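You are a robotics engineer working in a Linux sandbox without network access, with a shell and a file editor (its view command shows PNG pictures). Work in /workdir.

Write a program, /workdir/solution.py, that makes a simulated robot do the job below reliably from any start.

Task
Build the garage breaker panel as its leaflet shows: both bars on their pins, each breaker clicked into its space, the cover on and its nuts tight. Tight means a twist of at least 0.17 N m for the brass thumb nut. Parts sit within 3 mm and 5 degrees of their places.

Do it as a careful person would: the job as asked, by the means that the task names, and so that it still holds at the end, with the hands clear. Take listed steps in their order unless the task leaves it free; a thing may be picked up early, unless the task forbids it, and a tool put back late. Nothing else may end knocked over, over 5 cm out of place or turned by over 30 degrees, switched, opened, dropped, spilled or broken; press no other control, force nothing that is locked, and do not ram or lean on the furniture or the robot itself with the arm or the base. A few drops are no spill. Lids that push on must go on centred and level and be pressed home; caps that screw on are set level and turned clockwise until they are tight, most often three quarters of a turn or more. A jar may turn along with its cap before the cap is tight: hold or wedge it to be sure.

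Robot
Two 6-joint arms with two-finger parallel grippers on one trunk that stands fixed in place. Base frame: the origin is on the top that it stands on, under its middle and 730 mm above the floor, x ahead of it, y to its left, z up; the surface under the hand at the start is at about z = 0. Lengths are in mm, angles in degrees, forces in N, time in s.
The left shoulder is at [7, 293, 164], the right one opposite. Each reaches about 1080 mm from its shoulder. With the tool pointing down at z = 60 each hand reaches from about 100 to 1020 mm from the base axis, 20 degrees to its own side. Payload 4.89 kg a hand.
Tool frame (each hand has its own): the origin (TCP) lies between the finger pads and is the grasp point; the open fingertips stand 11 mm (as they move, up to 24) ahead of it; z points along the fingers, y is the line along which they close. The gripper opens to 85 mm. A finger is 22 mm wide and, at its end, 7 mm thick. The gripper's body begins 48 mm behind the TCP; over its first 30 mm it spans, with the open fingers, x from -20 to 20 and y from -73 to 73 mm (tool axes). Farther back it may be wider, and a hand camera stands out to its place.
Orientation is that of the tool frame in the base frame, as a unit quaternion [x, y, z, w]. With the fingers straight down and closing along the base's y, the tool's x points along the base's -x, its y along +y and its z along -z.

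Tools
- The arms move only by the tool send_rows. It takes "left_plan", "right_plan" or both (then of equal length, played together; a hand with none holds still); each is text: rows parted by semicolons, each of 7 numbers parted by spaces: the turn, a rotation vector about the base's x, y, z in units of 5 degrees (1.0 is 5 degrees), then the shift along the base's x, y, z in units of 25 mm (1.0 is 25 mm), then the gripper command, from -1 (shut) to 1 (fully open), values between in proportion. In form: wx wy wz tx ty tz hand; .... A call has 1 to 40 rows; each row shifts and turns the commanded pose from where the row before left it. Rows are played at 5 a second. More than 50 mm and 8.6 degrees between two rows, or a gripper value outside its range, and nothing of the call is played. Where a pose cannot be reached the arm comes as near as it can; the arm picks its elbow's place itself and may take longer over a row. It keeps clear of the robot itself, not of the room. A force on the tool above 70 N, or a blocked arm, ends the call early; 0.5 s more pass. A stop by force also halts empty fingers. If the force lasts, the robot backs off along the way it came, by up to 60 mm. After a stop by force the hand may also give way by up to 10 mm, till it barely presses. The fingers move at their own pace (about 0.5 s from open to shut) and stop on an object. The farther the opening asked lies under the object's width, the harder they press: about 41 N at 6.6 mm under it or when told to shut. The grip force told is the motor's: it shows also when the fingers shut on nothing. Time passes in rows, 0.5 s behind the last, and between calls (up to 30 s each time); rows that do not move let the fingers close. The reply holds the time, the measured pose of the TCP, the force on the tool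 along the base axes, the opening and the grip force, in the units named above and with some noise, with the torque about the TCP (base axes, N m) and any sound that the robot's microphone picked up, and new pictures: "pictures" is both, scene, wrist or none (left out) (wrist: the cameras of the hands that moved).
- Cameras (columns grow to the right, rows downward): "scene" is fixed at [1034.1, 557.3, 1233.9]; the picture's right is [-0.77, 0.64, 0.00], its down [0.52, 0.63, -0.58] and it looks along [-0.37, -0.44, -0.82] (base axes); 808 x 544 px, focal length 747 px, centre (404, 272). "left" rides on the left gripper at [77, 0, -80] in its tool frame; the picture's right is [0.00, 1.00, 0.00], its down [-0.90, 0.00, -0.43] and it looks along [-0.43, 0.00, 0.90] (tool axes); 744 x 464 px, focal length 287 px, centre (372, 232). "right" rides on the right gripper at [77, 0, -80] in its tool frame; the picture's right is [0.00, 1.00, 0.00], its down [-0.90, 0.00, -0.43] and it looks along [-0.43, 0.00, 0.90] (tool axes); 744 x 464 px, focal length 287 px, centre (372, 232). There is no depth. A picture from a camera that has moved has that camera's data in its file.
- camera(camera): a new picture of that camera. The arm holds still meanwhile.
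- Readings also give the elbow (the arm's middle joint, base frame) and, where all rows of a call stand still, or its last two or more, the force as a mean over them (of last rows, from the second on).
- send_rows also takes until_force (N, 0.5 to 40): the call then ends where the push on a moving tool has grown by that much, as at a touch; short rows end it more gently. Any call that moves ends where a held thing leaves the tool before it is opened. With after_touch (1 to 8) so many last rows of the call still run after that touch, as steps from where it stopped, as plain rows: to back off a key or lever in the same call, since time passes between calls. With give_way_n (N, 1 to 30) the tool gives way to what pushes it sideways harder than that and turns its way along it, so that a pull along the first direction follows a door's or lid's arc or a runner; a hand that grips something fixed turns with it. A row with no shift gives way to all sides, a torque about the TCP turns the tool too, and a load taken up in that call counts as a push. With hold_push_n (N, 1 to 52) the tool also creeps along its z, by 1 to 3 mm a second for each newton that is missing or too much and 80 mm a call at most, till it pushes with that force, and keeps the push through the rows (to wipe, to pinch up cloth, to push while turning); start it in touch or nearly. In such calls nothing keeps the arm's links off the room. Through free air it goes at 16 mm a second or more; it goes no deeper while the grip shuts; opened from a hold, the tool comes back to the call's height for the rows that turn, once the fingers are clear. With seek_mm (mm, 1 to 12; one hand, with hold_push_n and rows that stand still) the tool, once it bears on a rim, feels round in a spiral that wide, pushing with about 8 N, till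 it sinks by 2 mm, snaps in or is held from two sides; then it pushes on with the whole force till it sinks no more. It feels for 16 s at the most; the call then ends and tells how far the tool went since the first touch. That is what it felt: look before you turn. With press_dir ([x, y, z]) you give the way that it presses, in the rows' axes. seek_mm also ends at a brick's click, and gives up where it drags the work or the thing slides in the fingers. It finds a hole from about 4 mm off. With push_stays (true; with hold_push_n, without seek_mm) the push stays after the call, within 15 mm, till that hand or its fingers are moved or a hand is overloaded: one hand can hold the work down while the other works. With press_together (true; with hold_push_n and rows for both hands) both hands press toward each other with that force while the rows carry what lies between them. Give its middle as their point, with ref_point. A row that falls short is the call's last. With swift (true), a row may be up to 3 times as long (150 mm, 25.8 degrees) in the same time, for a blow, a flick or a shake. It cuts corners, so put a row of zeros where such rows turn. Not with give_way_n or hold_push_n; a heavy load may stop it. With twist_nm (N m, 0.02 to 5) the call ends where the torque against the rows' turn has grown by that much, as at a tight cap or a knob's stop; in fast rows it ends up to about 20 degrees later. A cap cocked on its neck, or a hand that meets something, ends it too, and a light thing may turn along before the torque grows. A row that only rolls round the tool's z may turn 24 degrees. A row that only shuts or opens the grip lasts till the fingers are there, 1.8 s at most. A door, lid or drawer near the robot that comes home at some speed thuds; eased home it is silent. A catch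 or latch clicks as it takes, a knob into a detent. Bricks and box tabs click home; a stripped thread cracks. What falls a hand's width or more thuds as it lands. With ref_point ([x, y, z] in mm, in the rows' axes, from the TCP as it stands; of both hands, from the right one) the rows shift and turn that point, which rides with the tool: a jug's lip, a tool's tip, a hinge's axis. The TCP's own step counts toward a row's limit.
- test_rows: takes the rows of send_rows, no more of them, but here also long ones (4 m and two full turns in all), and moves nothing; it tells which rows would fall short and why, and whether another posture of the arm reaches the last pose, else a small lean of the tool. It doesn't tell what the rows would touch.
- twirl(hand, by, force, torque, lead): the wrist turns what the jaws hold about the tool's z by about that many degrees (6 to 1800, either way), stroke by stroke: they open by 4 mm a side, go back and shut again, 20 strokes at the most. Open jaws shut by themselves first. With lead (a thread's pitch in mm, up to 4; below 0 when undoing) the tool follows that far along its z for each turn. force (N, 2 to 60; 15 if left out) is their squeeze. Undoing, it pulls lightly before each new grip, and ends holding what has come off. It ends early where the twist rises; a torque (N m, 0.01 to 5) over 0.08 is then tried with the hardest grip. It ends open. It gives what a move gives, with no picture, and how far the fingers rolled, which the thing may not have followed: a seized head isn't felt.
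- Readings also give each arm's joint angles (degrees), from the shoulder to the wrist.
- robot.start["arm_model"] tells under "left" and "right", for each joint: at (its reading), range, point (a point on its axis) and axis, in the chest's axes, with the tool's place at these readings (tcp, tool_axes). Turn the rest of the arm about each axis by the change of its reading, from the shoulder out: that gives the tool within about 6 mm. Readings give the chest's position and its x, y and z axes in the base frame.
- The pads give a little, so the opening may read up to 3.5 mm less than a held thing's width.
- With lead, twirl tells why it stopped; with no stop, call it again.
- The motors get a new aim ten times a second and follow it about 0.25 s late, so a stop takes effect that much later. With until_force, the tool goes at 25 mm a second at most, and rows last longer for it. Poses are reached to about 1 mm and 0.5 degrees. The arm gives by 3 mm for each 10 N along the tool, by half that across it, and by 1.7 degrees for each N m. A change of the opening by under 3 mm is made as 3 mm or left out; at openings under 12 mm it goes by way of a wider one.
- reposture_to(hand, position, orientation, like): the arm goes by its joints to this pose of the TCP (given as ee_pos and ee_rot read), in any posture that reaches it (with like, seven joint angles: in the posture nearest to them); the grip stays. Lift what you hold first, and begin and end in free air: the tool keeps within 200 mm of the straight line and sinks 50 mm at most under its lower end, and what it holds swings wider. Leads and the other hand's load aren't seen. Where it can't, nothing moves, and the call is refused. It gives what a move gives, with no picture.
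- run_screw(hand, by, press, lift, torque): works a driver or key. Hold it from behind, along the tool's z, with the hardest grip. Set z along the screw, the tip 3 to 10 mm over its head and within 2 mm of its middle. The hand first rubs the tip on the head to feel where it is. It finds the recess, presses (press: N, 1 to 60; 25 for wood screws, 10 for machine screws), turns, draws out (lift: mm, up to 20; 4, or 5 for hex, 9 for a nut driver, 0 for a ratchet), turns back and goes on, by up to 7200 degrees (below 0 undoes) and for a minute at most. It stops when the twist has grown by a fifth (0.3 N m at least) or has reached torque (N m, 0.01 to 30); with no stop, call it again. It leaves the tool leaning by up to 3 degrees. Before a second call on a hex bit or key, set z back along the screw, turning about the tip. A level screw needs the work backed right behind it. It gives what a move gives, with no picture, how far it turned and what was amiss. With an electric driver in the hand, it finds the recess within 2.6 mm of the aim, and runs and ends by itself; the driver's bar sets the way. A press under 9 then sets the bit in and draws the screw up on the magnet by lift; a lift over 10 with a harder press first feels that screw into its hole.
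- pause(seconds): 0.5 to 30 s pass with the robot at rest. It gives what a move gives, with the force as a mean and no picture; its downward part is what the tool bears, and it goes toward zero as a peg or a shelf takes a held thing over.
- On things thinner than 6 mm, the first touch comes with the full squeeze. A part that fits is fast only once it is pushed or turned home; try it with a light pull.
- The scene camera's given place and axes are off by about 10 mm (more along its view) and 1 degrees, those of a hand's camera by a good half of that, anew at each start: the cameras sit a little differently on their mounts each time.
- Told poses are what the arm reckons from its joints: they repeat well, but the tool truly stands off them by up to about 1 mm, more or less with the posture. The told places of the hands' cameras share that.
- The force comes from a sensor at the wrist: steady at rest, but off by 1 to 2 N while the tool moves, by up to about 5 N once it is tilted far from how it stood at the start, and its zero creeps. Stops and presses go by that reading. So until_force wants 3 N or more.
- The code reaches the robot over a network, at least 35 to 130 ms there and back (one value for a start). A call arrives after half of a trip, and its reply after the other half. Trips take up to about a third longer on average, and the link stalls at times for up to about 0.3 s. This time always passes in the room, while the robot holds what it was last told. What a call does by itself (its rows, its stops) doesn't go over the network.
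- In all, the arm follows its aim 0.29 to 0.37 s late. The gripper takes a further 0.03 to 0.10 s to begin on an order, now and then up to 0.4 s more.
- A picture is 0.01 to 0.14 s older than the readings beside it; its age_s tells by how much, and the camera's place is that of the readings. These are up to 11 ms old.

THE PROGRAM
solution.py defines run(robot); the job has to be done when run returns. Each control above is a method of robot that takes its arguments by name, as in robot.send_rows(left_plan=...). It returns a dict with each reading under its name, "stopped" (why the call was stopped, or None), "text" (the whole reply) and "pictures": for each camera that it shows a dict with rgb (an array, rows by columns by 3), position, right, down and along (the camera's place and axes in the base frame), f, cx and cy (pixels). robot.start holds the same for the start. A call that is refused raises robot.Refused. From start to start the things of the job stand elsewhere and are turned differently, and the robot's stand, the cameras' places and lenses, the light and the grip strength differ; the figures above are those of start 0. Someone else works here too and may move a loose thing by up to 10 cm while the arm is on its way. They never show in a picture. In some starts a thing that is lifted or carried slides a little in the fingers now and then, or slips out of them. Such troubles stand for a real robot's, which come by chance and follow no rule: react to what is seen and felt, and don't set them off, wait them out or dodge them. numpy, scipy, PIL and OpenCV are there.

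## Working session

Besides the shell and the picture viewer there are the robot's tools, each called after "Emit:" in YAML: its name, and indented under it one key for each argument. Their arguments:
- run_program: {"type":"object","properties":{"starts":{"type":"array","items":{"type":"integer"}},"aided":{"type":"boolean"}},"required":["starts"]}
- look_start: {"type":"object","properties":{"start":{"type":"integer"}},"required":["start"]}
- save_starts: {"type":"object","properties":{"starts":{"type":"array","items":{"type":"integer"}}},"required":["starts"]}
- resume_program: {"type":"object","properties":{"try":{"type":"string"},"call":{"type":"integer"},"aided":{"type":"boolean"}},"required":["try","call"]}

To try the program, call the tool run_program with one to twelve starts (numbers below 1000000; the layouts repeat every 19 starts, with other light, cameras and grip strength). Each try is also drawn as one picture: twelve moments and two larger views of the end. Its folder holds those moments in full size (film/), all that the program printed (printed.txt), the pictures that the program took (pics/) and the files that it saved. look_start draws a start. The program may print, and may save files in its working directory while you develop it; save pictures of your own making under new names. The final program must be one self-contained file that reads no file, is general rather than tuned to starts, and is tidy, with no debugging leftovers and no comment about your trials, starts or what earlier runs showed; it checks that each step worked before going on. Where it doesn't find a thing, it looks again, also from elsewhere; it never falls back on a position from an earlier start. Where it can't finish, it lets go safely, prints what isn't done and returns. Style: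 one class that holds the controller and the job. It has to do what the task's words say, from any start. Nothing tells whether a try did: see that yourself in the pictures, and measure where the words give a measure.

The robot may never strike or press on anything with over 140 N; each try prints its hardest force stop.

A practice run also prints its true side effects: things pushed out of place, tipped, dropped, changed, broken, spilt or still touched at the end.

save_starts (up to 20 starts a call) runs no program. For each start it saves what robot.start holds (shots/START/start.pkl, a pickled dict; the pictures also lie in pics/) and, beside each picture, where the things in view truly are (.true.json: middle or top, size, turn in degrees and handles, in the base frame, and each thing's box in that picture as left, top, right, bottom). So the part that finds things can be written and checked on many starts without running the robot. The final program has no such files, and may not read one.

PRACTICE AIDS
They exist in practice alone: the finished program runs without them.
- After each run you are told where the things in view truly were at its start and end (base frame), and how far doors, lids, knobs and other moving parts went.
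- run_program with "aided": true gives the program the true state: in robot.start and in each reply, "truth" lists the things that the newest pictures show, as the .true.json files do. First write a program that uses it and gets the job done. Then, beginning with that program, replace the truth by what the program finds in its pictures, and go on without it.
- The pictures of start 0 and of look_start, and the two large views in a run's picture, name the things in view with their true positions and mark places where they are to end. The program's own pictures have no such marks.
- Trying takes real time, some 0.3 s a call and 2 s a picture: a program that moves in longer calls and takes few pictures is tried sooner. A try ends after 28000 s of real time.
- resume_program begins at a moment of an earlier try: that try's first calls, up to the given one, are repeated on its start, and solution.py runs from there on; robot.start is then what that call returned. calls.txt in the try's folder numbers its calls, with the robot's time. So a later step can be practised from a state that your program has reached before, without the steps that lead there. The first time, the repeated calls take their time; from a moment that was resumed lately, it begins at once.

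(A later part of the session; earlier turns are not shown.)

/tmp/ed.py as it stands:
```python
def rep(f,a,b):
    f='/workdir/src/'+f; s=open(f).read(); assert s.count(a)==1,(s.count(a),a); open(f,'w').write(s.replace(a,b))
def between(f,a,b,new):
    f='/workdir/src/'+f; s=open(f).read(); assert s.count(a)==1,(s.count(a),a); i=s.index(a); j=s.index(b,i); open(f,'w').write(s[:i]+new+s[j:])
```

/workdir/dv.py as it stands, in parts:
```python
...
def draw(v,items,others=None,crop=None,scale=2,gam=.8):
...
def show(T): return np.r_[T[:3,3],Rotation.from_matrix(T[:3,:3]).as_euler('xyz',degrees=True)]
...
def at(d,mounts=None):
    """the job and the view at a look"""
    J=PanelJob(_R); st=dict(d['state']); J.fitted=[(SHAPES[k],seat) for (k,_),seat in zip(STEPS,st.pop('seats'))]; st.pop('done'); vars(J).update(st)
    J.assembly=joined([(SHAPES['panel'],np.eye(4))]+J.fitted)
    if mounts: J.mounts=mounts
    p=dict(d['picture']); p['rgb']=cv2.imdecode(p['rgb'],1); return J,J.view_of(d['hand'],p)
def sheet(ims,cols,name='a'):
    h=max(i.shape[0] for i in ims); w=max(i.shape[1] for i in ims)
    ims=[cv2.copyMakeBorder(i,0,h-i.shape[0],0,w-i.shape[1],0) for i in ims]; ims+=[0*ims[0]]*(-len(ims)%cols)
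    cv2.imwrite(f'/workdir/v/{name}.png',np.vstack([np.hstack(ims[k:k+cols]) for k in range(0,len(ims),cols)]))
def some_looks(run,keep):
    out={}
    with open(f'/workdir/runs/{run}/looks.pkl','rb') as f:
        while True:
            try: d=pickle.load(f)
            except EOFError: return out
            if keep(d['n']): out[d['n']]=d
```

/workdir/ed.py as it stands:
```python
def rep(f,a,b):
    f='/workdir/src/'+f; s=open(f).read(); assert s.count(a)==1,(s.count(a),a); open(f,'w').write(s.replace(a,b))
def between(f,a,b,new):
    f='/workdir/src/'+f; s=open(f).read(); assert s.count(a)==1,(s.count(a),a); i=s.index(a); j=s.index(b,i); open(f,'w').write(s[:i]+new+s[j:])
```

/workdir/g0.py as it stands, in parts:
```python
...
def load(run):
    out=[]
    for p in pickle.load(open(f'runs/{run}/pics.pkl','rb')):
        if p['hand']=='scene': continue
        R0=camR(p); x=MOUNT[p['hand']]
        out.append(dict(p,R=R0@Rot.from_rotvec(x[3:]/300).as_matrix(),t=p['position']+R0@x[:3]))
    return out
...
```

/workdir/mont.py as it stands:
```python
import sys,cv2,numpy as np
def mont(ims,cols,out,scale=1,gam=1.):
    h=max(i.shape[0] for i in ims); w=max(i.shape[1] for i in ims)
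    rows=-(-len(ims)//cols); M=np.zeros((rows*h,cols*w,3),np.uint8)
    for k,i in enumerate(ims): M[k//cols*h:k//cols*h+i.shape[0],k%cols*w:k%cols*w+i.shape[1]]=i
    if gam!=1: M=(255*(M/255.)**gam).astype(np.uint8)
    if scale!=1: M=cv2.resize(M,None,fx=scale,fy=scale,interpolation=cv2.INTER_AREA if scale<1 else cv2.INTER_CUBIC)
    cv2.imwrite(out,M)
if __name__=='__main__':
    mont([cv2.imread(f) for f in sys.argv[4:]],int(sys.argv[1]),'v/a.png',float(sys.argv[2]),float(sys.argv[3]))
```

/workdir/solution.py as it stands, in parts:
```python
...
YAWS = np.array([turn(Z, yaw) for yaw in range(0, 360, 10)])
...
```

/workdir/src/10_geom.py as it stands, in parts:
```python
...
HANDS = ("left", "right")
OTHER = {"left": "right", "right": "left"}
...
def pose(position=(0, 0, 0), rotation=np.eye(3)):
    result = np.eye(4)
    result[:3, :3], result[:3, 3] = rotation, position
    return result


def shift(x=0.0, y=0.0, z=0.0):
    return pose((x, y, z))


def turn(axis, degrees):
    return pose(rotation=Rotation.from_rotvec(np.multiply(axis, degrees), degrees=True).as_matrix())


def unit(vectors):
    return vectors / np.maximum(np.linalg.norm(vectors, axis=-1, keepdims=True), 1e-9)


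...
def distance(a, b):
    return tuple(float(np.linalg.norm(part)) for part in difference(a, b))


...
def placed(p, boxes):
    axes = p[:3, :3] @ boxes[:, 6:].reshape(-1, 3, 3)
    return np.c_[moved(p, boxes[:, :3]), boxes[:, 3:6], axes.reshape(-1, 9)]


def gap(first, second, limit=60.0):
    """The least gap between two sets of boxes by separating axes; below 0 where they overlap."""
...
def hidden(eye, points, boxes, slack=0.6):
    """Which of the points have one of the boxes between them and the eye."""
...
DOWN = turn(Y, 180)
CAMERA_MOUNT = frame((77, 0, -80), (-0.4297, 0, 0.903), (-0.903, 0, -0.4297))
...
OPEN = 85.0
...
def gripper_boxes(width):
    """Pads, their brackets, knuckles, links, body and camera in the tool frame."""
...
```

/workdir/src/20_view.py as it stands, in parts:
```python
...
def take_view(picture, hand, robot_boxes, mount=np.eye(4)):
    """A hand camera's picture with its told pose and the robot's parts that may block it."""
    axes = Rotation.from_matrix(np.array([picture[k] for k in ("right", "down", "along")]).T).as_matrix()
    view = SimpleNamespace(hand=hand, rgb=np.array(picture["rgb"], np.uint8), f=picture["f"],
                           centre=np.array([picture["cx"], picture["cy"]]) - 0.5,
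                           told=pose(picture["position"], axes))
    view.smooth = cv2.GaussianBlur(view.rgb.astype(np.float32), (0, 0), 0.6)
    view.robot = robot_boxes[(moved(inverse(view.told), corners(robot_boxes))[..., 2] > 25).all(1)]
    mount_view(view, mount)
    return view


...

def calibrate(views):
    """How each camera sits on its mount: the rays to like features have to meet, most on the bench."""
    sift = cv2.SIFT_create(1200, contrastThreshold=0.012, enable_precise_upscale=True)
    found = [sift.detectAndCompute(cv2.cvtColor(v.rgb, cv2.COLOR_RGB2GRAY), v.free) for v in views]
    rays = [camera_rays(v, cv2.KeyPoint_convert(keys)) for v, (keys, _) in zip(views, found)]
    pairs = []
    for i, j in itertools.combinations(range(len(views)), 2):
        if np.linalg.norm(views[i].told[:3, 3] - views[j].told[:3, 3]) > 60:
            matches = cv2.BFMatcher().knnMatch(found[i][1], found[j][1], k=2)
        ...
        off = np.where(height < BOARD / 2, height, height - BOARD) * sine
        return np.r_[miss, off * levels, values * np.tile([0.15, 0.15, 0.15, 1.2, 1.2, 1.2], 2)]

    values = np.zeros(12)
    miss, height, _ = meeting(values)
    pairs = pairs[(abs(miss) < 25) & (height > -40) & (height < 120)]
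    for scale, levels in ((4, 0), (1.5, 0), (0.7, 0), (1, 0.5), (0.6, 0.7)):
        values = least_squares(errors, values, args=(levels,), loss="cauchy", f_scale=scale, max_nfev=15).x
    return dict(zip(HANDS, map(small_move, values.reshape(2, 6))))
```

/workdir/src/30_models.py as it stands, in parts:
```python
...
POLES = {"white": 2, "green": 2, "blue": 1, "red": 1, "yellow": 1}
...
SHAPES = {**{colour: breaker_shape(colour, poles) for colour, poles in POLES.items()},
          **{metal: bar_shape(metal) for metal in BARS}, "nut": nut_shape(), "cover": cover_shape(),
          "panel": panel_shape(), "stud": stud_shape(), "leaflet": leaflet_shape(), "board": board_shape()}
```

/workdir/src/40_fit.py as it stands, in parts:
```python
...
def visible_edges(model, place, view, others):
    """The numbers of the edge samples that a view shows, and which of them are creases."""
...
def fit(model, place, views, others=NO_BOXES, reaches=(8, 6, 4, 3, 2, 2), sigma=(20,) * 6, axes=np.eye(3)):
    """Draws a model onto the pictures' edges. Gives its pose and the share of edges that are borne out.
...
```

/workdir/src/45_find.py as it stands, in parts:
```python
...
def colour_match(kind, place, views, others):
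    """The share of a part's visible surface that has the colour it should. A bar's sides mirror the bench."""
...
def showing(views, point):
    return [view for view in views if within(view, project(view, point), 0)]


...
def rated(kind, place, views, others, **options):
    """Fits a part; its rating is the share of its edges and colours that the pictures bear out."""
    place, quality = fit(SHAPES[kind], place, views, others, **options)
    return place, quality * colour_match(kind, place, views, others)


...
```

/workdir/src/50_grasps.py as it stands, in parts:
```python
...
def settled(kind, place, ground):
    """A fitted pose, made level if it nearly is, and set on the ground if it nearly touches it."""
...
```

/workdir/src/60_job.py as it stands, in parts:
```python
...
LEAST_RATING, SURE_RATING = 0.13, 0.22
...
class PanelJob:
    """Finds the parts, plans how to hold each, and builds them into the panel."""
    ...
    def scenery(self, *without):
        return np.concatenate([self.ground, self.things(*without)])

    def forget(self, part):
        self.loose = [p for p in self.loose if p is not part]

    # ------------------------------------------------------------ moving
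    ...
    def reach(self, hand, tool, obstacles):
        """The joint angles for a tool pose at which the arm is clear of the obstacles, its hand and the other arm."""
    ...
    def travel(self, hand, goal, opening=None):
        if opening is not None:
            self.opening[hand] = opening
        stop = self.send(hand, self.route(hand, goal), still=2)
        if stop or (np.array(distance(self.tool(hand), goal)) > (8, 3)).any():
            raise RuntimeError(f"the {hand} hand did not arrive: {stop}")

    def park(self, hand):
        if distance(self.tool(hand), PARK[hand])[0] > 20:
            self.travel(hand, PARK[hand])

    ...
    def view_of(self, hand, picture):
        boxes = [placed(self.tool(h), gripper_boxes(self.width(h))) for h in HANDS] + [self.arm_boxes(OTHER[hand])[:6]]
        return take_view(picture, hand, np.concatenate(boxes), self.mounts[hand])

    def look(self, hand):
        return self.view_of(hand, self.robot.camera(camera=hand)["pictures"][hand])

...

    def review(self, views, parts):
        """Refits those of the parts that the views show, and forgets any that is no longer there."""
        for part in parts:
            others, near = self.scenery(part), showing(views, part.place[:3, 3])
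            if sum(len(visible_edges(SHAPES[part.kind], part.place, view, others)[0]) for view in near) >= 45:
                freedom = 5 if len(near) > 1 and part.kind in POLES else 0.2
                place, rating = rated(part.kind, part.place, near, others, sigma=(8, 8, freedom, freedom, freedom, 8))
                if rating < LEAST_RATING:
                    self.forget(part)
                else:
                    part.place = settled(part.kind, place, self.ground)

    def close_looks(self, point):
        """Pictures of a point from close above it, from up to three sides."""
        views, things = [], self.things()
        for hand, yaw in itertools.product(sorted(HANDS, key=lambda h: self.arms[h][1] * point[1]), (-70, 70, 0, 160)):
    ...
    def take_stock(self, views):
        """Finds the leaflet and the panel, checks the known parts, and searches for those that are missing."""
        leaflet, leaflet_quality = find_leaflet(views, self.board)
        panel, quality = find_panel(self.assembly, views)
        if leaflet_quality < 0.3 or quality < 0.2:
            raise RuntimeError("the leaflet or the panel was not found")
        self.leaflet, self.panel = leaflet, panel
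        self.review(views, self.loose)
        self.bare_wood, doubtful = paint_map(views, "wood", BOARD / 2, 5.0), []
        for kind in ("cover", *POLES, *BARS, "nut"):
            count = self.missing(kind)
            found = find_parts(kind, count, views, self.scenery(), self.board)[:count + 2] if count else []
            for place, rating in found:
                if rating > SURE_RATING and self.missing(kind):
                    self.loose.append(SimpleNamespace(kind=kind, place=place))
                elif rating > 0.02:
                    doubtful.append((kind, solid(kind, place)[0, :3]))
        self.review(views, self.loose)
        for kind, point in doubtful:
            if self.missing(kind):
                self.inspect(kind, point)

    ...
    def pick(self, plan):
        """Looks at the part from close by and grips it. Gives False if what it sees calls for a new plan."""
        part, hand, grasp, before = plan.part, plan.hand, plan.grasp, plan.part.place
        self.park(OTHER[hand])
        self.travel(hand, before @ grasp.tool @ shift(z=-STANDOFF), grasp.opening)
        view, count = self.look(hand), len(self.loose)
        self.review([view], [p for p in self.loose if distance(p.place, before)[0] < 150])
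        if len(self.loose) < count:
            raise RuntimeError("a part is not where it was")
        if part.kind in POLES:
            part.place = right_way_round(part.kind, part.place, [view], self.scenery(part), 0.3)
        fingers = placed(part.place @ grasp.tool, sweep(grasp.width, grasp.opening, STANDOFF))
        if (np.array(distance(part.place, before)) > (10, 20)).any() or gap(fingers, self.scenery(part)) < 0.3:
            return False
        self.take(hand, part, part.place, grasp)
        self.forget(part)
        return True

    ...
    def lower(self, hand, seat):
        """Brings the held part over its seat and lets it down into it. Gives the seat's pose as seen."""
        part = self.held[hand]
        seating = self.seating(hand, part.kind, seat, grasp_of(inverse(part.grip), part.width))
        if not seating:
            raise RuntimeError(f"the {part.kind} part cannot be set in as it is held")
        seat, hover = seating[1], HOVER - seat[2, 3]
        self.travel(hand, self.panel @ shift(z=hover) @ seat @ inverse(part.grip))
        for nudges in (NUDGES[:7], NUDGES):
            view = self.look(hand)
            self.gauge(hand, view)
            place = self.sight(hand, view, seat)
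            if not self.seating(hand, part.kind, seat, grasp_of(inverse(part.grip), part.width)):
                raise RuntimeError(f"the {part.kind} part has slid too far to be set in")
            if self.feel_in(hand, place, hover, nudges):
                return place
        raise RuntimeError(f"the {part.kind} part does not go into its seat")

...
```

```bash
cd /workdir && python - <<'EOF'
from ed import *
between('60_job.py','    def close_looks','    def inspect','''    def close_looks(self, point):
        """Pictures of a point from close by, from up to three sides."""
        views, sights, things = [], [], self.things()
        hands = sorted(HANDS, key=lambda h: self.arms[h][1] * point[1])
        leans = [np.eye(4)] + [turn(yaw[:3, 1], tilt) for tilt in (25, 45) for yaw in YAWS[::4]]
        for back, lean, hand, yaw in itertools.product((120, 190), leans, hands, (-70, 70, 0, 160)):
            goal = pose(point) @ lean @ turn(Z, yaw) @ DOWN @ shift(z=-back)
            eye = (goal @ CAMERA_MOUNT)[:3, 3]
            if (len(views) < 3 and all(unit(eye - point) @ sight < 0.93 for sight in sights)
                    and gap(placed(goal, gripper_boxes(OPEN)), self.scenery()) > 20
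                    and not hidden(eye, point[None], things, 15)[0] and self.reach(hand, goal, things) is not None):
                self.park(OTHER[hand])
                self.travel(hand, goal, OPEN)
                views.append(self.look(hand))
                sights.append(unit(eye - point))
        return views

''')
EOF
sed -n 255,300p runs/013_start10/log.txt | cut -c1-200 | grep -v "survey"; grep -n "SETBACK\|PLAN" runs/013_start10/log.txt | cut -c1-200
```

```text
164 set_down>inspect>close_looks>look CAM r
165 421 set_down>inspect>close_looks>travel  r 11  [ 393.7 -350.2  134.6] F [ 0.2 -0.7  0. ] M 0.12 0.03 -0.03 w 85.1 
166 set_down>inspect>close_looks>look CAM r
     find blue 1 [([382.0, -349.0, 9.0], 1, 0.66), ([370.0, -501.0, 75.0], 1, 0.02)]
PLAN call 166 step 6 yellow yellow right ASIDE [ 525.3 -330.7   21.5 -110.4  -29.6 -110.4] cost 8.8 part [ 599.2 -414.3   18.6  122.9  -38.1  118.1] w 58 tilt 17
167 426 pick>travel  r 11  [ 639.3 -410.8  106.2] F [-0.2  0.9 -0.3] M -0.10 0.02 0.07 w 69.2 
168 pick>look CAM r
     rated review green 0.10 moved [ 0.1  0.2 -0.1 -0.  -0.   0.1] truth-est [ 0.4  0.5 -0.1]
     rated review yellow 0.67 moved [-0.9  1.5  0.1 -0.  -0.1  0. ] truth-est [-0.  -0.3  2. ]
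SETBACK a part is not where it was
169 430 let_go>park>travel  r 12  [ 450.  -409.7  379.7] F [ 0.4 -0.5 -0.2] M 0.11 0.07 -0.02 w 69.2 
     rated review cover 0.51 moved [ 0.2 -0.  -0.2  0.1  0.1  0. ] truth-est 
     rated review blue 0.55 moved [ 0.1 -0.1  0.2  0.1 -0.  -0.1] truth-est 
     rated review red 0.54 moved [-0.6  0.4 -2.1 -0.8 -0.1  0. ] truth-est 
     rated review red 0.47 moved [-0.7 -2.3 -0.6 -0.9 -0.8  0.1] truth-est 
     rated review yellow 0.46 moved [-0.3 -1.  -2.1 -0.  -0.   0.2] truth-est 
     rated review nut 0.41 moved [-0.8  0.4 -0.3 -0.   0.  -0.4] truth-est 
     rated review nut 0.41 moved [-0.7  0.4 -0.3  0.  -0.  -0.8] truth-est 
     rated review nut 0.38 moved [-0.7  0.6 -0.2 -0.   0.   0.1] truth-est 
     rated review nut 0.32 moved [-1.8 -0.5 -0.3 -0.   0.   0.3] truth-est 
58:PLAN call 30 step 0 silver silver right  cost 1.0 part [ 499.6 -295.5   18.3    0.     0.    89.6] w 12 tilt 0
80:PLAN call 43 step 1 copper copper right  cost 1.0 part [ 549.8 -295.8   17.7   -0.     0.    89.9] w 12 tilt 0
104:PLAN call 56 step 2 white white right HANDOVER cost 1.1 part [ 787.3 -224.4   28.1   85.5  -57.2   85.5] w 58 tilt 0
136:PLAN call 78 step 3 blue blue right HANDOVER cost 1.2 part [ 678.9 -224.3   21.4  -14.1  -89.2  -14.1] w 74 tilt 0
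170:PLAN call 101 step 4 red red right HANDOVER cost 1.8 part [ 739.5 -249.8   21.4   -7.6  -89.8   -7.6] w 58 tilt 0
202:PLAN call 124 step 5 blue blue right HANDOVER cost 1.8 part [676.3 -61.2  18.7 123.6  -7.7 123.6] w 74 tilt 0
234:PLAN call 147 step 6 yellow blue right ASIDE [ 414.5 -350.2    9.5    0.   -90.     0. ] cost 7.5 part [ 567.6 -392.1   21.3   29.2  -86.5   29.2] w 58 tilt 0
259:PLAN call 166 step 6 yellow yellow right ASIDE [ 525.3 -330.7   21.5 -110.4  -29.6 -110.4] cost 8.8 part [ 599.2 -414.3   18.6  122.9  -38.1  118.1] w 58 tilt 17
264:SETBACK a part is not where it was
315:PLAN call 195 step 6 yellow yellow right ASIDE [ 525.3 -330.7   21.5 -110.4  -29.6 -110.4] cost 8.8 part [ 598.1 -413.7   21.   122.9  -37.8  118.3] w 58 tilt 17
320:SETBACK a part is not where it was
371:PLAN call 224 step 6 yellow yellow right ASIDE [ 525.3 -330.7   21.5 -110.4  -29.6 -110.4] cost 9.3 part [ 598.5 -414.2   18.2  122.9  -37.7  118.7] w 58 tilt 17
376:SETBACK a part is not where it was
427:PLAN call 253 step 6 yellow yellow right ASIDE [ 525.3 -330.7   21.5 -110.4  -29.6 -110.4] cost 9.3 part [ 598.  -413.8   21.7  123.7  -38.2  117.6] w 58 tilt 17
432:SETBACK a part is not where it was
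483:PLAN call 282 step 6 yellow yellow right ASIDE [ 525.3 -330.7   21.5 -110.4  -29.6 -110.4] cost 9.3 part [ 598.7 -414.    20.9  122.8  -37.6  117.7] w 58 tilt 18
488:SETBACK a part is not where it was
539:PLAN call 311 step 6 yellow yellow right ASIDE [ 525.3 -330.7   21.5 -110.4  -29.6 -110.4] cost 9.1 part [ 598.2 -414.2   21.   122.8  -37.8  118.5] w 58 tilt 17
562:PLAN call 329 step 6 yellow yellow right HANDOVER cost 2.4 part [ 525.9 -329.3   28.8 -114.6  -39.1 -111.5] w 58 tilt 8
594:PLAN call 351 step 7 green green right HANDOVER cost 0.7 part [ 666.1 -354.9   31.2  -63.5  -72.8  -63.5] w 74 tilt 0
624:PLAN call 374 step 8 red red right HANDOVER cost 1.4 part [ 745.2 -144.    21.4   91.7  -51.5   91.7] w 74 tilt 0
655:PLAN call 397 step 9 blue blue right HANDOVER cost 0.8 part [ 415.1 -349.2    9.5    0.   -90.     0. ] w 74 tilt 0
685:PLAN call 420 step 10 red red right HANDOVER cost 2.1 part [ 454.7 -197.1   17.7   59.5  -83.    77.4] w 58 tilt 16
716:PLAN call 443 step 11 blue blue right HANDOVER cost 5.1 part [801.2  67.9  22.4  28.7  98.1 -37.9] w 58 tilt 36
724:PLAN call 446 step 11 blue blue right ASIDE [ 684.5 -260.2   21.5    0.   -90.     0. ] cost 8.5 part [800.6  67.2  22.4 112.6 -32.6  89.2] w 58 tilt 11
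748:PLAN call 464 step 11 blue blue right HANDOVER cost 1.0 part [ 684.9 -259.1   21.4    0.1  -90.     0.1] w 74 tilt 0
778:PLAN call 486 step 12 cover cover left  cost 0.9 part [635.  315.4  22.7   0.    0.    0. ] w 4 tilt 0
797:PLAN call 499 step 13 nut nut left  cost 1.3 part [736.   61.5  11.9   0.    0.    4.8] w 24.5 tilt 0
824:PLAN call 518 step 14 nut nut right  cost 0.9 part [ 559.4 -190.5   11.8   -0.     0.    -4.7] w 24.5 tilt 0
851:PLAN call 538 step 15 nut nut right  cost 1.6 part [795.1 -36.1  11.9   0.    0.   -7.1] w 24.5 tilt 0
881:PLAN call 561 step 16 nut nut left ASIDE [ 633.5 -230.2   12.    -0.    -0.  -120. ] cost 4.2 part [820.3 163.1  -0.   -0.   -0.   -3.3] w 24.5 tilt 30
905:PLAN call 581 step 16 nut nut right  cost 0.7 part [ 633.2 -229.4   11.9    0.     0.    -9. ] w 24.5 tilt 0
```

```bash
cd /workdir && cat > /tmp/t.py <<'EOF'
from dv import *
L=some_looks('013_start10',lambda n:n==168); J,v=at(L[168])
for p in J.loose:
    if p.kind=='green':
        O=J.scenery(p); print(len(visible_edges(SHAPES['green'],p.place,v,O)[0]),fit(SHAPES['green'],p.place,[v],O,sigma=(8,8,.2,.2,.2,8))[1],colour_match('green',p.place,[v],O))
sheet([draw(v,[(SHAPES[p.kind],p.place) for p in J.loose if p.kind in('green','yellow')],scale=1.5)],1)
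EOF
python - < /tmp/t.py
```

```text
110 0.4184568201560079 0.24410024687523674
```

View /workdir/v/a.png

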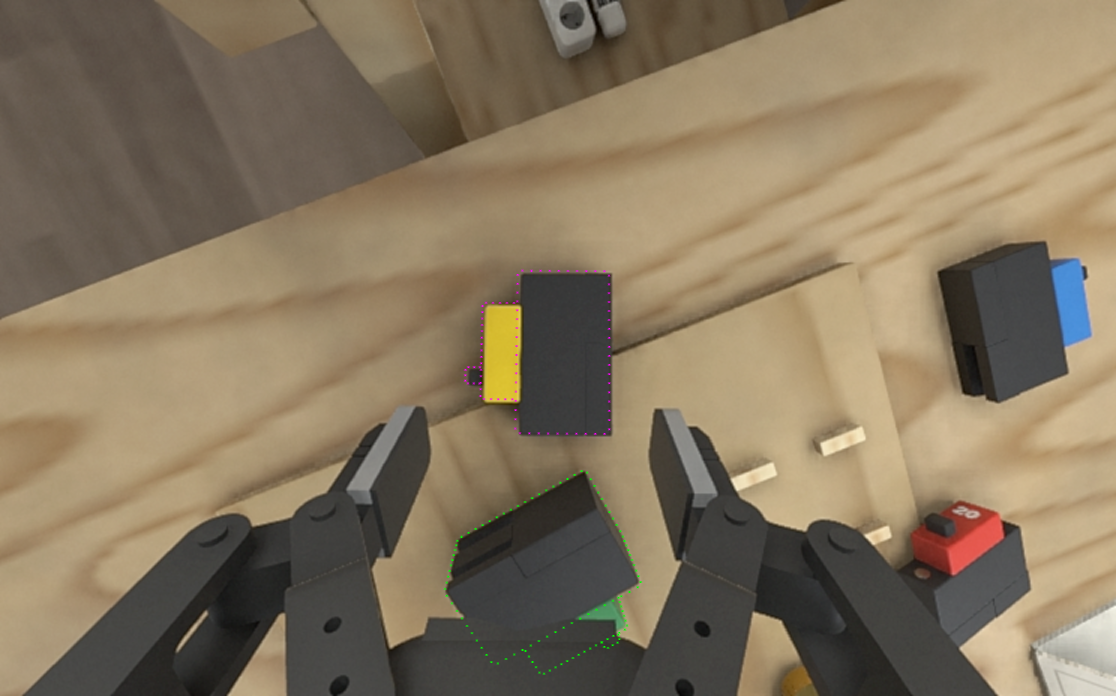

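```bash
cd /workdir && python - <<'EOF'
from ed import *
rep('20_view.py','[..., 2] > 25).all(1)]','[..., 2] > 5).all(1)]')
between('60_job.py','    def review','    def close_looks','''    def review(self, views, parts):
        """Refits those of the parts that the views show. Gives the ones that are no longer there."""
        gone = []
        for part in parts:
            others, near = self.scenery(part), showing(views, part.place[:3, 3])
            if sum(len(visible_edges(SHAPES[part.kind], part.place, view, others)[0]) for view in near) >= 45:
                freedom = 5 if len(near) > 1 and part.kind in POLES else 0.2
                place, rating = rated(part.kind, part.place, near, others, sigma=(8, 8, freedom, freedom, freedom, 8))
                if rating < LEAST_RATING:
                    gone.append(part)
                else:
                    part.place = settled(part.kind, place, self.ground)
        return gone

''')
rep('60_job.py','''    def forget(self, part):
        self.loose = [p for p in self.loose if p is not part]
''','''    def forget(self, *parts):
        self.loose = [p for p in self.loose if all(p is not part for part in parts)]
''')
rep('60_job.py','''        self.review(views, self.loose)
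        self.bare_wood''','''        self.forget(*self.review(views, self.loose))
        self.bare_wood''')
rep('60_job.py','''        self.review(views, self.loose)
        for kind, point''','''        self.forget(*self.review(views, self.loose))
        for kind, point''')
rep('60_job.py','''        view, count = self.look(hand), len(self.loose)
        self.review([view], [p for p in self.loose if distance(p.place, before)[0] < 150])
        if len(self.loose) < count:
            raise RuntimeError("a part is not where it was")
''','''        view = self.look(hand)
        self.review([view], [p for p in self.loose if p is not part and distance(p.place, before)[0] < 150])
        if self.review([view], [part]):
            self.forget(part)
            raise RuntimeError(f"the {part.kind} part is not where it was")
''')
EOF
grep -n "SETBACK\|PLAN" runs/013_start9/log.txt | cut -c1-180
```

```text
64:PLAN call 36 step 0 silver silver right  cost 1.1 part [ 500.6 -294.8   17.8    0.     0.    89.9] w 12 tilt 0
85:PLAN call 49 step 1 copper copper right  cost 1.1 part [ 549.9 -295.6   19.7    0.    -0.    90. ] w 12 tilt 0
95:SETBACK the copper part slipped out of the right hand
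178:SETBACK no copper part is in sight
239:PLAN call 128 step 1 copper copper right  cost 2.4 part [ 550.5 -294.3   17.1   -0.    -0.    90.6] w 12 tilt 0
261:PLAN call 141 step 2 white white right HANDOVER cost 1.3 part [ 761.4 -249.4   26.1 -114.4  -19.7 -119.9] w 58 tilt 3
293:PLAN call 163 step 3 blue blue right HANDOVER cost 1.2 part [ 418.6 -239.2    6.3 -106.6   -0.8 -143.7] w 74 tilt 2
323:PLAN call 186 step 4 red red right  cost 1.7 part [ 743.4 -126.2    9.    -0.     0.    89.5] w 44 tilt 0
334:SETBACK the red part slipped out of the right hand
389:PLAN call 220 step 4 red red right  cost 1.7 part [ 741.8 -124.     7.9    0.     0.    89.1] w 44 tilt 0
411:PLAN call 234 step 5 blue blue right HANDOVER cost 1.9 part [ 675.7 -229.1   17.9   94.6  -48.6   94.6] w 74 tilt 0
441:PLAN call 256 step 6 yellow yellow right HANDOVER cost 2.0 part [ 591.1 -418.1   18.8  -92.3  -50.9  -92.3] w 58 tilt 0
472:PLAN call 279 step 7 green green left HANDOVER cost 5.0 part [828.3 -40.8  22.3 -67.1 -63.  -53.4] w 58 tilt 17
501:PLAN call 301 step 8 red red right HANDOVER cost 2.5 part [ 745.9 -379.2   17.7   23.8   87.7  -23.8] w 58 tilt 0
507:PLAN call 303 step 8 red red right HANDOVER cost 2.5 part [ 745.  -377.8   17.8  110.2  -29.8  110.2] w 58 tilt 0
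514:SETBACK the fingers met something on the way to the red part
562:PLAN call 334 step 8 red red right HANDOVER cost 2.5 part [ 744.5 -376.    17.8  109.9  -30.3  109.9] w 58 tilt 0
569:SETBACK the fingers met something on the way to the red part
617:PLAN call 365 step 8 red red right HANDOVER cost 3.1 part [ 742.8 -374.6   17.3  110.   -30.1  110. ] w 58 tilt 0
624:SETBACK the fingers met something on the way to the red part
672:PLAN call 396 step 8 red red right HANDOVER cost 2.7 part [ 739.1 -372.4   17.4  110.2  -29.9  110.2] w 58 tilt 0
703:PLAN call 418 step 9 blue blue right HANDOVER cost 1.7 part [ 823.9 -340.8   18.3  -28.1  -86.8  -28.1] w 74 tilt 0
734:PLAN call 441 step 10 red red right ASIDE [ 655.6 -289.7   21.5    0.   -90.     0. ] cost 8.2 part [ 709.8 -421.2   16.1   13.4  -88.5  -10.6] w 58 tilt 1
757:PLAN call 460 step 10 red red right HANDOVER cost 1.0 part [ 655.5 -287.6   21.4   -0.1  -90.    -0.1] w 74 tilt 0
787:PLAN call 482 step 11 blue blue right HANDOVER cost 1.7 part [ 678.7 -154.6   18.    64.   -72.5   64. ] w 74 tilt 0
817:PLAN call 505 step 12 cover cover left  cost 0.9 part [634.8 314.9  21.4   0.    0.    0.2] w 4 tilt 0
825:SETBACK the cover part slipped out of the left hand
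864:PLAN call 538 step 12 cover cover left  cost 0.9 part [634.  313.4  21.4   0.    0.   -0.1] w 4 tilt 0
889:PLAN call 557 step 13 nut nut left  cost 1.8 part [782.  194.3   8.4  -0.    0.    2.1] w 24.5 tilt 0
901:SETBACK the nut part slipped out of the left hand
938:PLAN call 591 step 13 nut nut left  cost 1.8 part [758.4 188.1   8.2  -0.    0.    1.7] w 24.5 tilt 0
949:SETBACK the nut part slipped out of the left hand
986:PLAN call 624 step 13 nut nut left  cost 1.8 part [735.  139.1   8.5  -0.    0.   10.9] w 24.5 tilt 0
1015:PLAN call 643 step 14 nut nut left  cost 2.0 part [701.9 203.    8.4  -0.    0.    0.9] w 24.5 tilt 0
1024:SETBACK the nut part slipped out of the left hand
1060:PLAN call 677 step 14 nut nut left  cost 2.0 part [703.1 207.6   8.3   0.    0.  -10.1] w 24.5 tilt 0
1087:PLAN call 696 step 15 nut nut left  cost 1.8 part [699.4  73.    8.6  -0.   -0.   -3.1] w 24.5 tilt 0
1115:PLAN call 717 step 16 nut nut left  cost 2.2 part [800.1 120.5   8.5  -0.    0.    0.1] w 24.5 tilt 0
```

```bash
cd /workdir && sed -n '31,100p' runs/013_start9/log.txt | cut -c1-200 | grep -v "rated review.*truth-est $"; sed -n '323,336p;501,516p;817,826p;889,902p' runs/013_start9/log.txt | cut -c1-230
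```

```text
     find cover 1 [([635.0, 315.0, 31.0], 0, 0.61), ([635.0, 315.0, 31.0], 0, 0.61)]
     find white 1 [([793.0, -239.0, 27.0], 1, 0.28), ([606.0, 79.0, 43.0], 1, 0.02)]
     find green 1 [([823.0, -11.0, 24.0], 1, 0.34)]
     find blue 4 [([451.0, -237.0, 16.0], 1, 0.43), ([695.0, -256.0, 18.0], 1, 0.42), ([798.0, -320.0, 18.0], 1, 0.35), ([673.0, -189.0, 19.0], 1, 0.34)]
     find red 3 [([774.0, -396.0, 18.0], 1, 0.4), ([677.0, -421.0, 16.0], 1, 0.34), ([744.0, -127.0, 41.0], 0, 0.3)]
     find yellow 1 [([609.0, -390.0, 19.0], 1, 0.36)]
     find silver 1 [([501.0, -295.0, 24.0], 0, 0.24), ([553.0, 190.0, 18.0], 1, 0.05)]
     find copper 1 [([551.0, -295.0, 23.0], 0, 0.2), ([557.0, 22.0, 43.0], 1, 0.07)]
     find nut 4 [([697.0, 75.0, 15.0], 0, 0.38), ([800.0, 121.0, 15.0], 0, 0.32), ([735.0, 139.0, 15.0], 0, 0.32), ([782.0, 194.0, 15.0], 0, 0.28), ([609.0, -368.0, 31.0], 0, 0.01)]
31 54 get_bearings>take_stock>inspect>close_looks>travel  r 11  [ 551.  -295.2  135.1] F [ 0.4 -0.6  0.4] M 0.07 0.05 -0.01 w 85.3 
32 get_bearings>take_stock>inspect>close_looks>look CAM r
33 60 get_bearings>take_stock>inspect>close_looks>travel  r 20  [ 550.9 -295.2  134.8] F [-0.1 -0.1  0.1] M 0.00 -0.03 -0.01 w 85.3 
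34 get_bearings>take_stock>inspect>close_looks>look CAM r
35 64 get_bearings>take_stock>inspect>close_looks>travel  r 11  [ 550.8 -295.2  135.3] F [-0.2 -0.7  0.2] M 0.09 -0.04 0.01 w 85.3 
36 get_bearings>take_stock>inspect>close_looks>look CAM r
     find copper 1 [([551.0, -294.0, 26.0], 0, 0.29), ([549.0, -337.0, 43.0], 1, 0.0)]
STOCK leaflet [388.9 -55.2  -0.1  -0.   -0.   81.6] panel [543.   54.7  11.4  -0.    0.  -94.8] missing {}
PLAN call 36 step 0 silver silver right  cost 1.1 part [ 500.6 -294.8   17.8    0.     0.    89.9] w 12 tilt 0
37 70 pick>travel  r 14  [ 500.5 -294.6  124.5] F [ 0.2 -0.8 -0.1] M 0.09 0.01 0.00 w 23.8 
38 pick>look CAM r
     rated review blue 0.51 moved [-0.3 -1.2 -0.  -0.   0.1 -0.2] truth-est [-0.2  0.5  2.1]
     rated review silver 0.37 moved [ 0.1 -0.9 -0.  -0.  -0.   0.1] truth-est [-0.6  0.6  1.7]
     rated review copper 0.32 moved [-0.9 -1.3 -0.1  0.   0.  -0.2] truth-est [ 0.1  0.6 -0.1]
39 75 pick>take  r 10 7 [ 500.5 -295.8   44.6] F [ 0.5 -0.8  0.4] M 0.11 0.08 -0.01 w 23.8 
40 76 pick>take>grip  r 2  [ 500.5 -295.8   44.7] F [ 0.4 -0.4  0.5] M 0.06 0.03 -0.02 w 11.9 
41 78 lift  r 3 18 [ 500.1 -295.7   59.1] F [ 0.8 -0.6 -0.9] M 0.08 0.10 -0.02 w 11.9 
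42 80 lift  r 5  [ 500.9 -295.6  134.7] F [ 0.  -0.7 -1.3] M 0.09 -0.02 0.00 w 11.9 
43 87 lower>travel  r 27  [603.   49.8 132.8] F [ 0.  -0.2 -0.7] M 0.01 -0.02 -0.02 w 11.9 
44 lower>look CAM r
     gauge silver moved(tool axes) [-1.   1.   3.2  0.  -0.8  0. ] truth-est [ 1.1 -2.6  2.8]
     fit sight 36 0.36 moved [-0.2  1.7 -0.1 -0.  -0.  -0.2]
45 90 lower>feel_in  r 7 9 [603.5  51.2  86.5] F [-0.3 -0.1 -0.5] M 0.00 -0.05 0.00 w 11.9 
46 94 lower>feel_in  r 12 6 [603.6  50.5  69.6] F [ 0.3 -0.5  0.8] M 0.21 0.07 -0.01 w 11.9 stopped in row 12 (right hand): the force on the tool changed by as much as was asked; the commanded pose no
47 96 release>grip  r 2  [603.3  50.5  69.7] F [-1.8 -0.5  0.4] M 0.02 0.00 -0.02 w 16.9 
48 98 confirm>back_off  r 5  [603.1  50.3 149.2] F [ 0.1  0.2 -0.8] M -0.04 0.00 -0.02 w 16.9 
49 confirm>look CAM r
     fit sight 36 0.35 moved [-0.3  2.  -0.1 -0.  -0.  -0.2]
     rated confirm silver 0.39 moved [ 0.1  0.2 -0.6 -0.2  0.   0.2] truth-est [ 0.4 -2.7  1.8]
PLAN call 49 step 1 copper copper right  cost 1.1 part [ 549.9 -295.6   19.7    0.    -0.    90. ] w 12 tilt 0
50 104 pick>travel  r 26  [ 550.3 -294.9  127.1] F [ 0.1 -0.6  0. ] M 0.06 0.01 -0.02 w 22.7 
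51 pick>look CAM r
     rated review blue 0.54 moved [ 0.2 -0.   0.   0.   0.2  0.1] truth-est [-0.5  0.5  2.2]
     rated review blue 0.66 moved [ 1.9 -1.9  0.  -0.1 -0.   0. ] truth-est [-2.9  0.8  3. ]
     rated review yellow 0.34 moved [-0.  -0.2 -0.  -0.   0.  -0.1] truth-est [-0.8 -0.4 -0.3]
     rated review copper 0.37 moved [ 1.3  0.4 -0.   0.   0.   0.1] truth-est [-1.3  0.2 -0.1]
52 109 pick>take  r 11 7 [ 550.9 -295.6   46.5] F [ 0.6 -0.1 -0.3] M 0.01 0.08 0.00 w 22.7 
53 111 pick>take>grip  r 2  [ 551.  -295.6   46.6] F [ 0.4  0.1 -0.2] M -0.01 0.03 -0.01 w 11.9 
54 113 lift  r 3 18 [ 550.5 -295.7   61.4] F [ 0.7 -0.2 -0.5] M 0.02 0.09 -0.03 w 0.0 stopped in row 3 (right hand): the held thing left the tool; the commanded pose is now the measured one
SETBACK the copper part slipped out of the right hand
55 115 let_go>back_off  r 5  [ 550.4 -295.6  141.7] F [-0.2  0.1 -1. ] M -0.02 -0.03 -0.02 w 0.0 
56 118 let_go>park>travel  r 13  [ 449.8 -410.1  380.1] F [ 0.2 -0.2 -0.1] M 0.03 0.02 -0.02 w 0.0 
57 120 survey>travel  l 5  [430.1 299.7 309.5] F [-0.2  1.  -0.3] M -0.11 -0.03 0.02 w 85.3 
58 survey>look CAM l
59 123 survey>travel  l 6  [560.2 249.8 310.4] F [-1.1  0.4 -0.3] M -0.04 -0.15 0.01 w 85.3 
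PLAN call 186 step 4 red red right  cost 1.7 part [ 743.4 -126.2    9.    -0.     0.    89.5] w 44 tilt 0
187 444 pick>park>travel  l 14  [450.5 409.5 380.1] F [-0.2  0.2 -0.6] M -0.03 -0.04 -0.01 w 54.0 
188 448 pick>travel  r 15  [ 743.1 -123.6  153. ] F [ 0.3 -0.4  0.5] M 0.03 0.04 0.00 w 55.1 
189 pick>look CAM r
     rated review green 0.41 moved [-0.4  2.5  0.  -0.  -0.   0.3] truth-est [ 0.1 -3.4  4.2]
     rated review blue 0.58 moved [-1.3  0.5  0.1 -0.  -0.   0.2] truth-est [ 0.4 -1.2  2.7]
     rated review red 0.43 moved [-0.7  0.8  0.  -0.  -0.   0.8] truth-est [ 0.4 -1.7  3. ]
190 453 pick>take  r 10 7 [ 743.  -122.5   74.8] F [-1.4 -1.1  3.2] M 0.07 -0.15 -0.01 w 55.1 
191 455 pick>take>grip  r 2  [ 743.3 -122.7   76.8] F [1.7 0.8 5.9] M 0.07 0.04 -0.02 w 43.9 
192 456 lift  r 3 18 [ 743.3 -122.7   88.1] F [ 0.  -0.5 -1.3] M 0.06 0.00 0.00 w 43.9 
193 458 lift  r 6  [ 743.  -122.8  165.4] F [-0.4 -0.1 -0.8] M -0.01 -0.06 -0.01 w 0.0 stopped in row 5 (right hand): the held thing left the tool; the commanded pose is now the measured one
SETBACK the red part slipped out of the right hand
194 462 let_go>park>travel  r 15  [ 450.3 -410.   380.3] F [ 0.1 -0.1  0. ] M -0.01 0.01 -0.01 w 0.0 
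195 465 survey>travel  l 5  [429.3 300.1 309.6] F [-0.1  0.8 -0.3] M -0.10 -0.02 0.02 w 85.3 
PLAN call 301 step 8 red red right HANDOVER cost 2.5 part [ 745.9 -379.2   17.7   23.8   87.7  -23.8] w 58 tilt 0
302 768 pick>travel  r 22  [ 773.2 -388.9  113.4] F [-0.2 -0.1  0.2] M -0.01 -0.03 -0.02 w 69.1 
303 pick>look CAM r
     rated review blue 0.67 moved [-0.1  2.8  0.1  0.   0.1  0.6] truth-est [-1.2 -3.   3.2]
     rated review red 0.39 moved [-0.9  1.4  0.1 -0.  -0.1  0. ] truth-est [-0.5 -2.6  3.2]
     rated review red 0.63 moved [-2.8  1.6  0.1 -0.   0.  -0.4] truth-est [-0.2 -1.5  3.1]
PLAN call 303 step 8 red red right HANDOVER cost 2.5 part [ 745.  -377.8   17.8  110.2  -29.8  110.2] w 58 tilt 0
304 771 pick>travel  r 3  [ 767.4 -397.1  114. ] F [ 0.2 -0.3  0.5] M 0.03 0.03 -0.03 w 69.1 
305 pick>look CAM r
     rated review blue 0.70 moved [ 0.  -0.2  0.1  0.   0.1 -0.1] truth-est [-1.2 -2.9  3.2]
     rated review red 0.54 moved [ 0.1  0.   0.2 -0.  -0.1 -0.2] truth-est [-0.6 -2.5  3. ]
     rated review red 0.62 moved [ 0.2 -0.   0.1  0.  -0.  -0.1] truth-est [-0.4 -1.5  3.1]
306 776 pick>take  r 11 7 [ 768.7 -397.8   39. ] F [-0.7 -0.2  2.1] M 0.02 -0.14 -0.02 w 69.5 stopped in row 11 (right hand): the force on the tool changed by as much as was asked; the commanded pose now lies on the row's line, as
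SETBACK the fingers met something on the way to the red part
307 778 let_go>back_off  r 5  [ 767.8 -397.2  118.5] F [ 0.3 -0.2  0.2] M 0.02 0.04 -0.02 w 69.1 
308 782 let_go>park>travel  r 12  [ 450.3 -410.3  379.8] F [-0.1 -0.9  0.1] M 0.11 -0.03 -0.03 w 69.1 
PLAN call 505 step 12 cover cover left  cost 0.9 part [634.8 314.9  21.4   0.    0.    0.2] w 4 tilt 0
506 1270 pick>travel  l 15  [634.4 269.4 129.2] F [-0.2 -0.2 -0.2] M 0.03 -0.02 0.00 w 18.0 
507 pick>look CAM l
     rated review cover 0.62 moved [ 1.6 -1.   0.3  0.3  0.2  0. ] truth-est [-1.4  1.1  2.3]
508 1275 pick>take  l 11 7 [637.  268.7  49.9] F [-1.4  0.4  4.6] M -0.03 0.02 0.01 w 18.0 
509 1277 pick>take>grip  l 2  [637.3 268.8  50. ] F [ 1.8 -1.7  2.5] M -0.01 -0.07 -0.03 w 4.0 
510 1278 lift  l 3 18 [636.4 269.1  63.6] F [ 0.1  0.7 -4.3] M -0.25 -0.01 0.00 w 4.0 
511 1280 lift  l 5  [637.7 268.3 135.7] F [ 0.1  0.  -0.1] M -0.01 0.00 0.00 w 0.0 stopped in row 5 (left hand): the held thing left the tool; the commanded pose is now the measured one
SETBACK the cover part slipped out of the left hand
512 1284 let_go>park>travel  l 11  [449.9 410.  379.9] F [ 0.5  0.1 -0.2] M 0.00 0.06 0.01 w 0.0 
PLAN call 557 step 13 nut nut left  cost 1.8 part [782.  194.3   8.4  -0.    0.    2.1] w 24.5 tilt 0
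558 1387 pick>travel  l 15  [781.5 194.8 118.2] F [-0.2  0.3  0.1] M -0.05 -0.03 0.01 w 36.0 
559 pick>look CAM l
     rated review nut 0.27 moved [ 1.5 -2.7  0.  -0.   0.   1.1] truth-est [36.3 66.2  3.3]
     rated review nut 0.30 moved [ 1.9 -2.1  0.  -0.   0.  -0.6] truth-est [-2.   1.6  3.4]
     rated review nut 0.27 moved [ 1.7 -2.1  0.  -0.   0.   0.8] truth-est [-1.7  1.7  3.5]
     rated review nut 0.29 moved [ 1.8 -1.6  0.  -0.   0.  -1.6] truth-est [-48.9 -53.7   3.6]
560 1392 pick>take  l 10 7 [784.  192.1  38.6] F [0.3 0.4 0.3] M -0.05 0.04 0.01 w 36.0 
561 1394 pick>take>grip  l 2  [784.  192.   38.8] F [-0.1  0.   0.6] M -0.04 -0.01 0.02 w 23.0 
562 1395 lift  l 3 18 [784.  192.1  53.7] F [ 0.2  0.4 -0.8] M -0.04 0.04 0.00 w 23.0 
563 1397 lift  l 6  [783.5 191.9 137.2] F [ 0.3  0.3 -1.1] M -0.04 0.05 -0.01 w 23.0 
564 1399 lower>travel  l 8  [702.4 183.9 141.5] F [0.9 0.4 0.1] M -0.04 0.15 0.00 w 0.0 stopped in row 4 (left hand): the held thing left the tool; the commanded pose is now the measured one heard: thud
SETBACK the nut part slipped out of the left hand
565 1403 let_go>park>travel  l 13  [450.1 409.8 379.6] F [ 0.6  0.4 -0.5] M -0.03 0.08 0.00 w 0.0 
```

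```bash
cd /workdir && cat >> dv.py <<'EOF'
def first_views(run,s):
    """the two start pictures and the first survey of a run"""
    L=some_looks(f'{run}_start{s}',lambda n:n<31); K=[k for k in sorted(L) if 'survey' in L[k]['stack']]
    class R(_R): start=pickle.load(open(f'/workdir/shots/{s}/start.pkl','rb'))
    J=PanelJob(R); V=[J.view_of(h,R.start['pictures'][h]) for h in HANDS]+[at(L[k])[1] for k in K]
    tr={(t['name'],tuple(np.round(t['centre']))):t for k in K for t in L[k]['truth']}
    return J,V,list(tr.values())
def six(T): return np.r_[T[:3,3],Rotation.from_matrix(T[:3,:3]).as_rotvec(degrees=True)]
EOF
ls shots; cat > /tmp/t.py <<'EOF'
from dv import *
for s in (1,2,4,6,7,9,10,12,13,14,16,18):
    J,V,tr=first_views('013',s); M=calibrate(V); M0=pickle.load(open(f'v/cal{s}.pkl','rb'))
    print(s,len(V),*[(six(M[h]),six(M[h])-six(M0[h])) for h in HANDS])
EOF
python - < /tmp/t.py | sed 's/array//g'
```

```text
0
1
10
11
12
13
14
15
16
17
18
2
3
4
5
6
7
8
9
1 14 (([-2.94, -3.69, -0.34, -0.2 , -0.12,  0.13]), ([ 0.1 ,  0.6 ,  0.1 ,  0.08, -0.  ,  0.02])) (([-5.63, -0.91, -9.37,  0.41,  0.32,  0.47]), ([-0.2 ,  0.36,  0.85,  0.06,  0.04, -0.01]))
2 14 (([ 6.95,  5.32,  1.7 ,  0.3 , -0.31, -0.24]), ([ 0.17,  0.02,  0.59,  0.06, -0.06,  0.02])) (([-0.99,  6.24, -2.4 ,  0.13, -0.07,  0.19]), ([ 0.08, -0.24,  0.08, -0.02, -0.01,  0.04]))
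4 14 (([-0.35, -2.47,  6.5 ,  0.2 ,  0.25, -0.59]), ([ 0.45,  0.03, -0.11,  0.02, -0.05,  0.04])) (([-4.24,  0.52, -0.55, -0.16, -0.46, -0.48]), ([ 0.05, -0.77,  0.19, -0.06, -0.  ,  0.01]))
6 14 (([ 3.41, -7.43, -2.16,  0.12, -0.15, -0.13]), ([-0.45,  0.29, -0.19,  0.04,  0.07,  0.02])) (([-3.06,  1.35, -5.72,  0.13, -0.03, -0.08]), ([ 0.07,  0.48, -0.06,  0.06, -0.  ,  0.  ]))
7 14 (([-3.28, -0.98,  1.65, -0.09,  0.36, -0.3 ]), ([-0.24, -0.18, -0.03, -0.01,  0.02, -0.03])) (([ 0.69,  8.2 , -5.17, -0.  , -0.38, -0.05]), ([-0.3 ,  0.2 , -0.17,  0.02,  0.01,  0.01]))
9 14 (([-3.74,  3.79, -4.2 ,  0.07,  0.23, -0.46]), ([-0.88,  0.56,  1.19,  0.21,  0.04, -0.13])) (([-3.08, -2.23, 15.11,  0.94, -0.34, -0.35]), ([ 0.02,  1.01,  1.39,  0.21,  0.01, -0.09]))
10 14 (([-9.55, -0.47, -7.28,  0.06,  0.28, -0.4 ]), ([-0.23,  0.01,  0.67,  0.12, -0.01, -0.05])) (([  5.79,   2.78, -14.39,   0.24,  -0.16,  -0.54]), ([ 0.11,  0.37,  0.2 ,  0.11, -0.06, -0.04]))
12 14 (([ 4.32, -1.58, -2.16,  0.36, -0.3 , -0.03]), ([-0.05,  0.22,  0.07,  0.03, -0.02, -0.03])) (([ 0.53, -1.21, -4.06,  0.6 ,  0.12,  0.08]), ([ 0.16, -0.03,  0.23, -0.02, -0.02, -0.01]))
13 14 (([-3.14,  0.53,  9.56, -0.28, -0.7 ,  0.2 ]), ([-0.56, -0.2 ,  0.  ,  0.02,  0.04,  0.02])) (([  3.1 ,  -0.63, -11.8 ,  -0.39,   0.02,   0.16]), ([-0.2 , -0.33,  0.24,  0.02,  0.02,  0.  ]))
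14 14 (([-5.94,  1.92, -0.69,  0.09, -0.17,  0.09]), ([-0.41,  0.11,  0.2 ,  0.04,  0.03,  0.01])) (([ 4.45,  1.01,  1.75,  0.69, -0.15, -0.01]), ([-0.47,  0.17,  0.57,  0.02,  0.05, -0.01]))
16 14 (([ -2.39,   0.55, -18.9 ,  -0.03,  -0.49,   0.34]), ([ 0.43,  0.03,  0.77,  0.02, -0.05, -0.02])) (([ 4.32, -1.11, -2.45,  0.08,  0.08, -0.17]), ([ 0.06,  0.36,  0.23,  0.02, -0.  ,  0.  ]))
18 14 (([-0.73, -1.26,  3.72,  0.03, -0.85, -0.36]), ([ 0.06, -0.43,  0.22,  0.01, -0.02,  0.07])) (([ 0.02,  5.13, -2.28,  0.73,  0.35, -0.11]), ([-0.13, -0.58,  0.49,  0.02,  0.01,  0.06]))
```

```bash
cd /workdir && cat > /tmp/t.py <<'EOF'
from dv import *
import inspect,dv
src=open('src/20_view.py').read(); src=src[src.index('def calibrate'):].replace("    return dict(zip(HANDS, map(small_move, values.reshape(2, 6))))","    return values,meeting,pairs,errors").replace('def calibrate','def cal2')
exec(src)
for s in (9,1,10,4):
    J,V,tr=first_views('013',s); x,meet,P,err=cal2(V); miss,h,sine=meet(x); ok=(abs(miss)<1.5)&(sine>.25)
    print(s,len(P),ok.sum(),np.histogram(h[ok],np.arange(-8.5,20))[0])
    M0=pickle.load(open(f'v/cal{s}.pkl','rb')); x0=np.r_[six(M0['left']),six(M0['right'])]; miss,h,sine=meet(x0); ok=(abs(miss)<1.5)&(sine>.25)
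    print('  old',ok.sum(),np.histogram(h[ok],np.arange(-8.5,20))[0])
    c=lambda x:np.log1p((err(x,.7)/.6)**2).sum()
    r=least_squares(err,x,args=(.7,),loss='cauchy',f_scale=.6,max_nfev=200); print('  cost',c(x),c(x0),c(r.x),r.nfev,r.x-x)
EOF
python - < /tmp/t.py | sed 's/array//g'
```

```text
9 1434 737 [ 3  1  7  8 14 13 37 54 28 21 13 16  8  9  7 15 11  9 12  8 12 18 17  9 13 12 24 11]
  old 727 [ 3  0  3  4  7  9 25 57 43 26 15 12 10  8  4  5 15 12  4 12  8 17  8 20 13  8 16 10]
  cost 6078.562556196306 6173.871030841674 6078.53292491513 6 [-0.02 -0.01 -0.03 -0.    0.   -0.   -0.03 -0.01 -0.03 -0.    0.    0.  ]
1 1567 783 [ 3  1  2  1  4  9 47 85 52 19 14  8  3  8  4  7  8  9 15  9 17 14 12 13 10 17  8 11]
  old 796 [  3   1   1   2   2  11  22 104  56  24  13   8   4   5   4   7   7  10  12   9  14  15  16  12  14  14  11  16]
  cost 6141.869357641262 6185.746854995123 6141.869357290999 2 [ 0.  0. -0. -0.  0.  0.  0.  0. -0. -0. -0.  0.]
10 1910 796 [ 0  0  2  3  5 28 40 51 56 22  9  3  4  6  2  9 10  9 21 18 17 12 16 17 22 27 20 15]
  old 791 [ 0  0  0  0  2  6 34 69 65 18 12 10  2  3  3  6  5  9 11 20 16 25 10 13 13 25 22 20]
  cost 7121.416186063892 7257.409159563879 7121.41618292272 2 [ 0. -0. -0. -0. -0.  0.  0. -0. -0. -0. -0. -0.]
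4 1888 1149 [  0   4   3   2   9   8  29 181 121  28  12   8   3   2   5   6  10  11  23  24  22  27  31  28  16  17  20  17]
  old 1146 [  0   4   2   2   5  11  36 206  98  23  11   7   2   2   5   8   5  12  19  23  23  31  27  29  19  17  18  16]
  cost 6777.107290864502 6820.9312788184325 6777.107290407224 2 [ 0.  0. -0.  0. -0.  0.  0.  0. -0.  0. -0. -0.]
```

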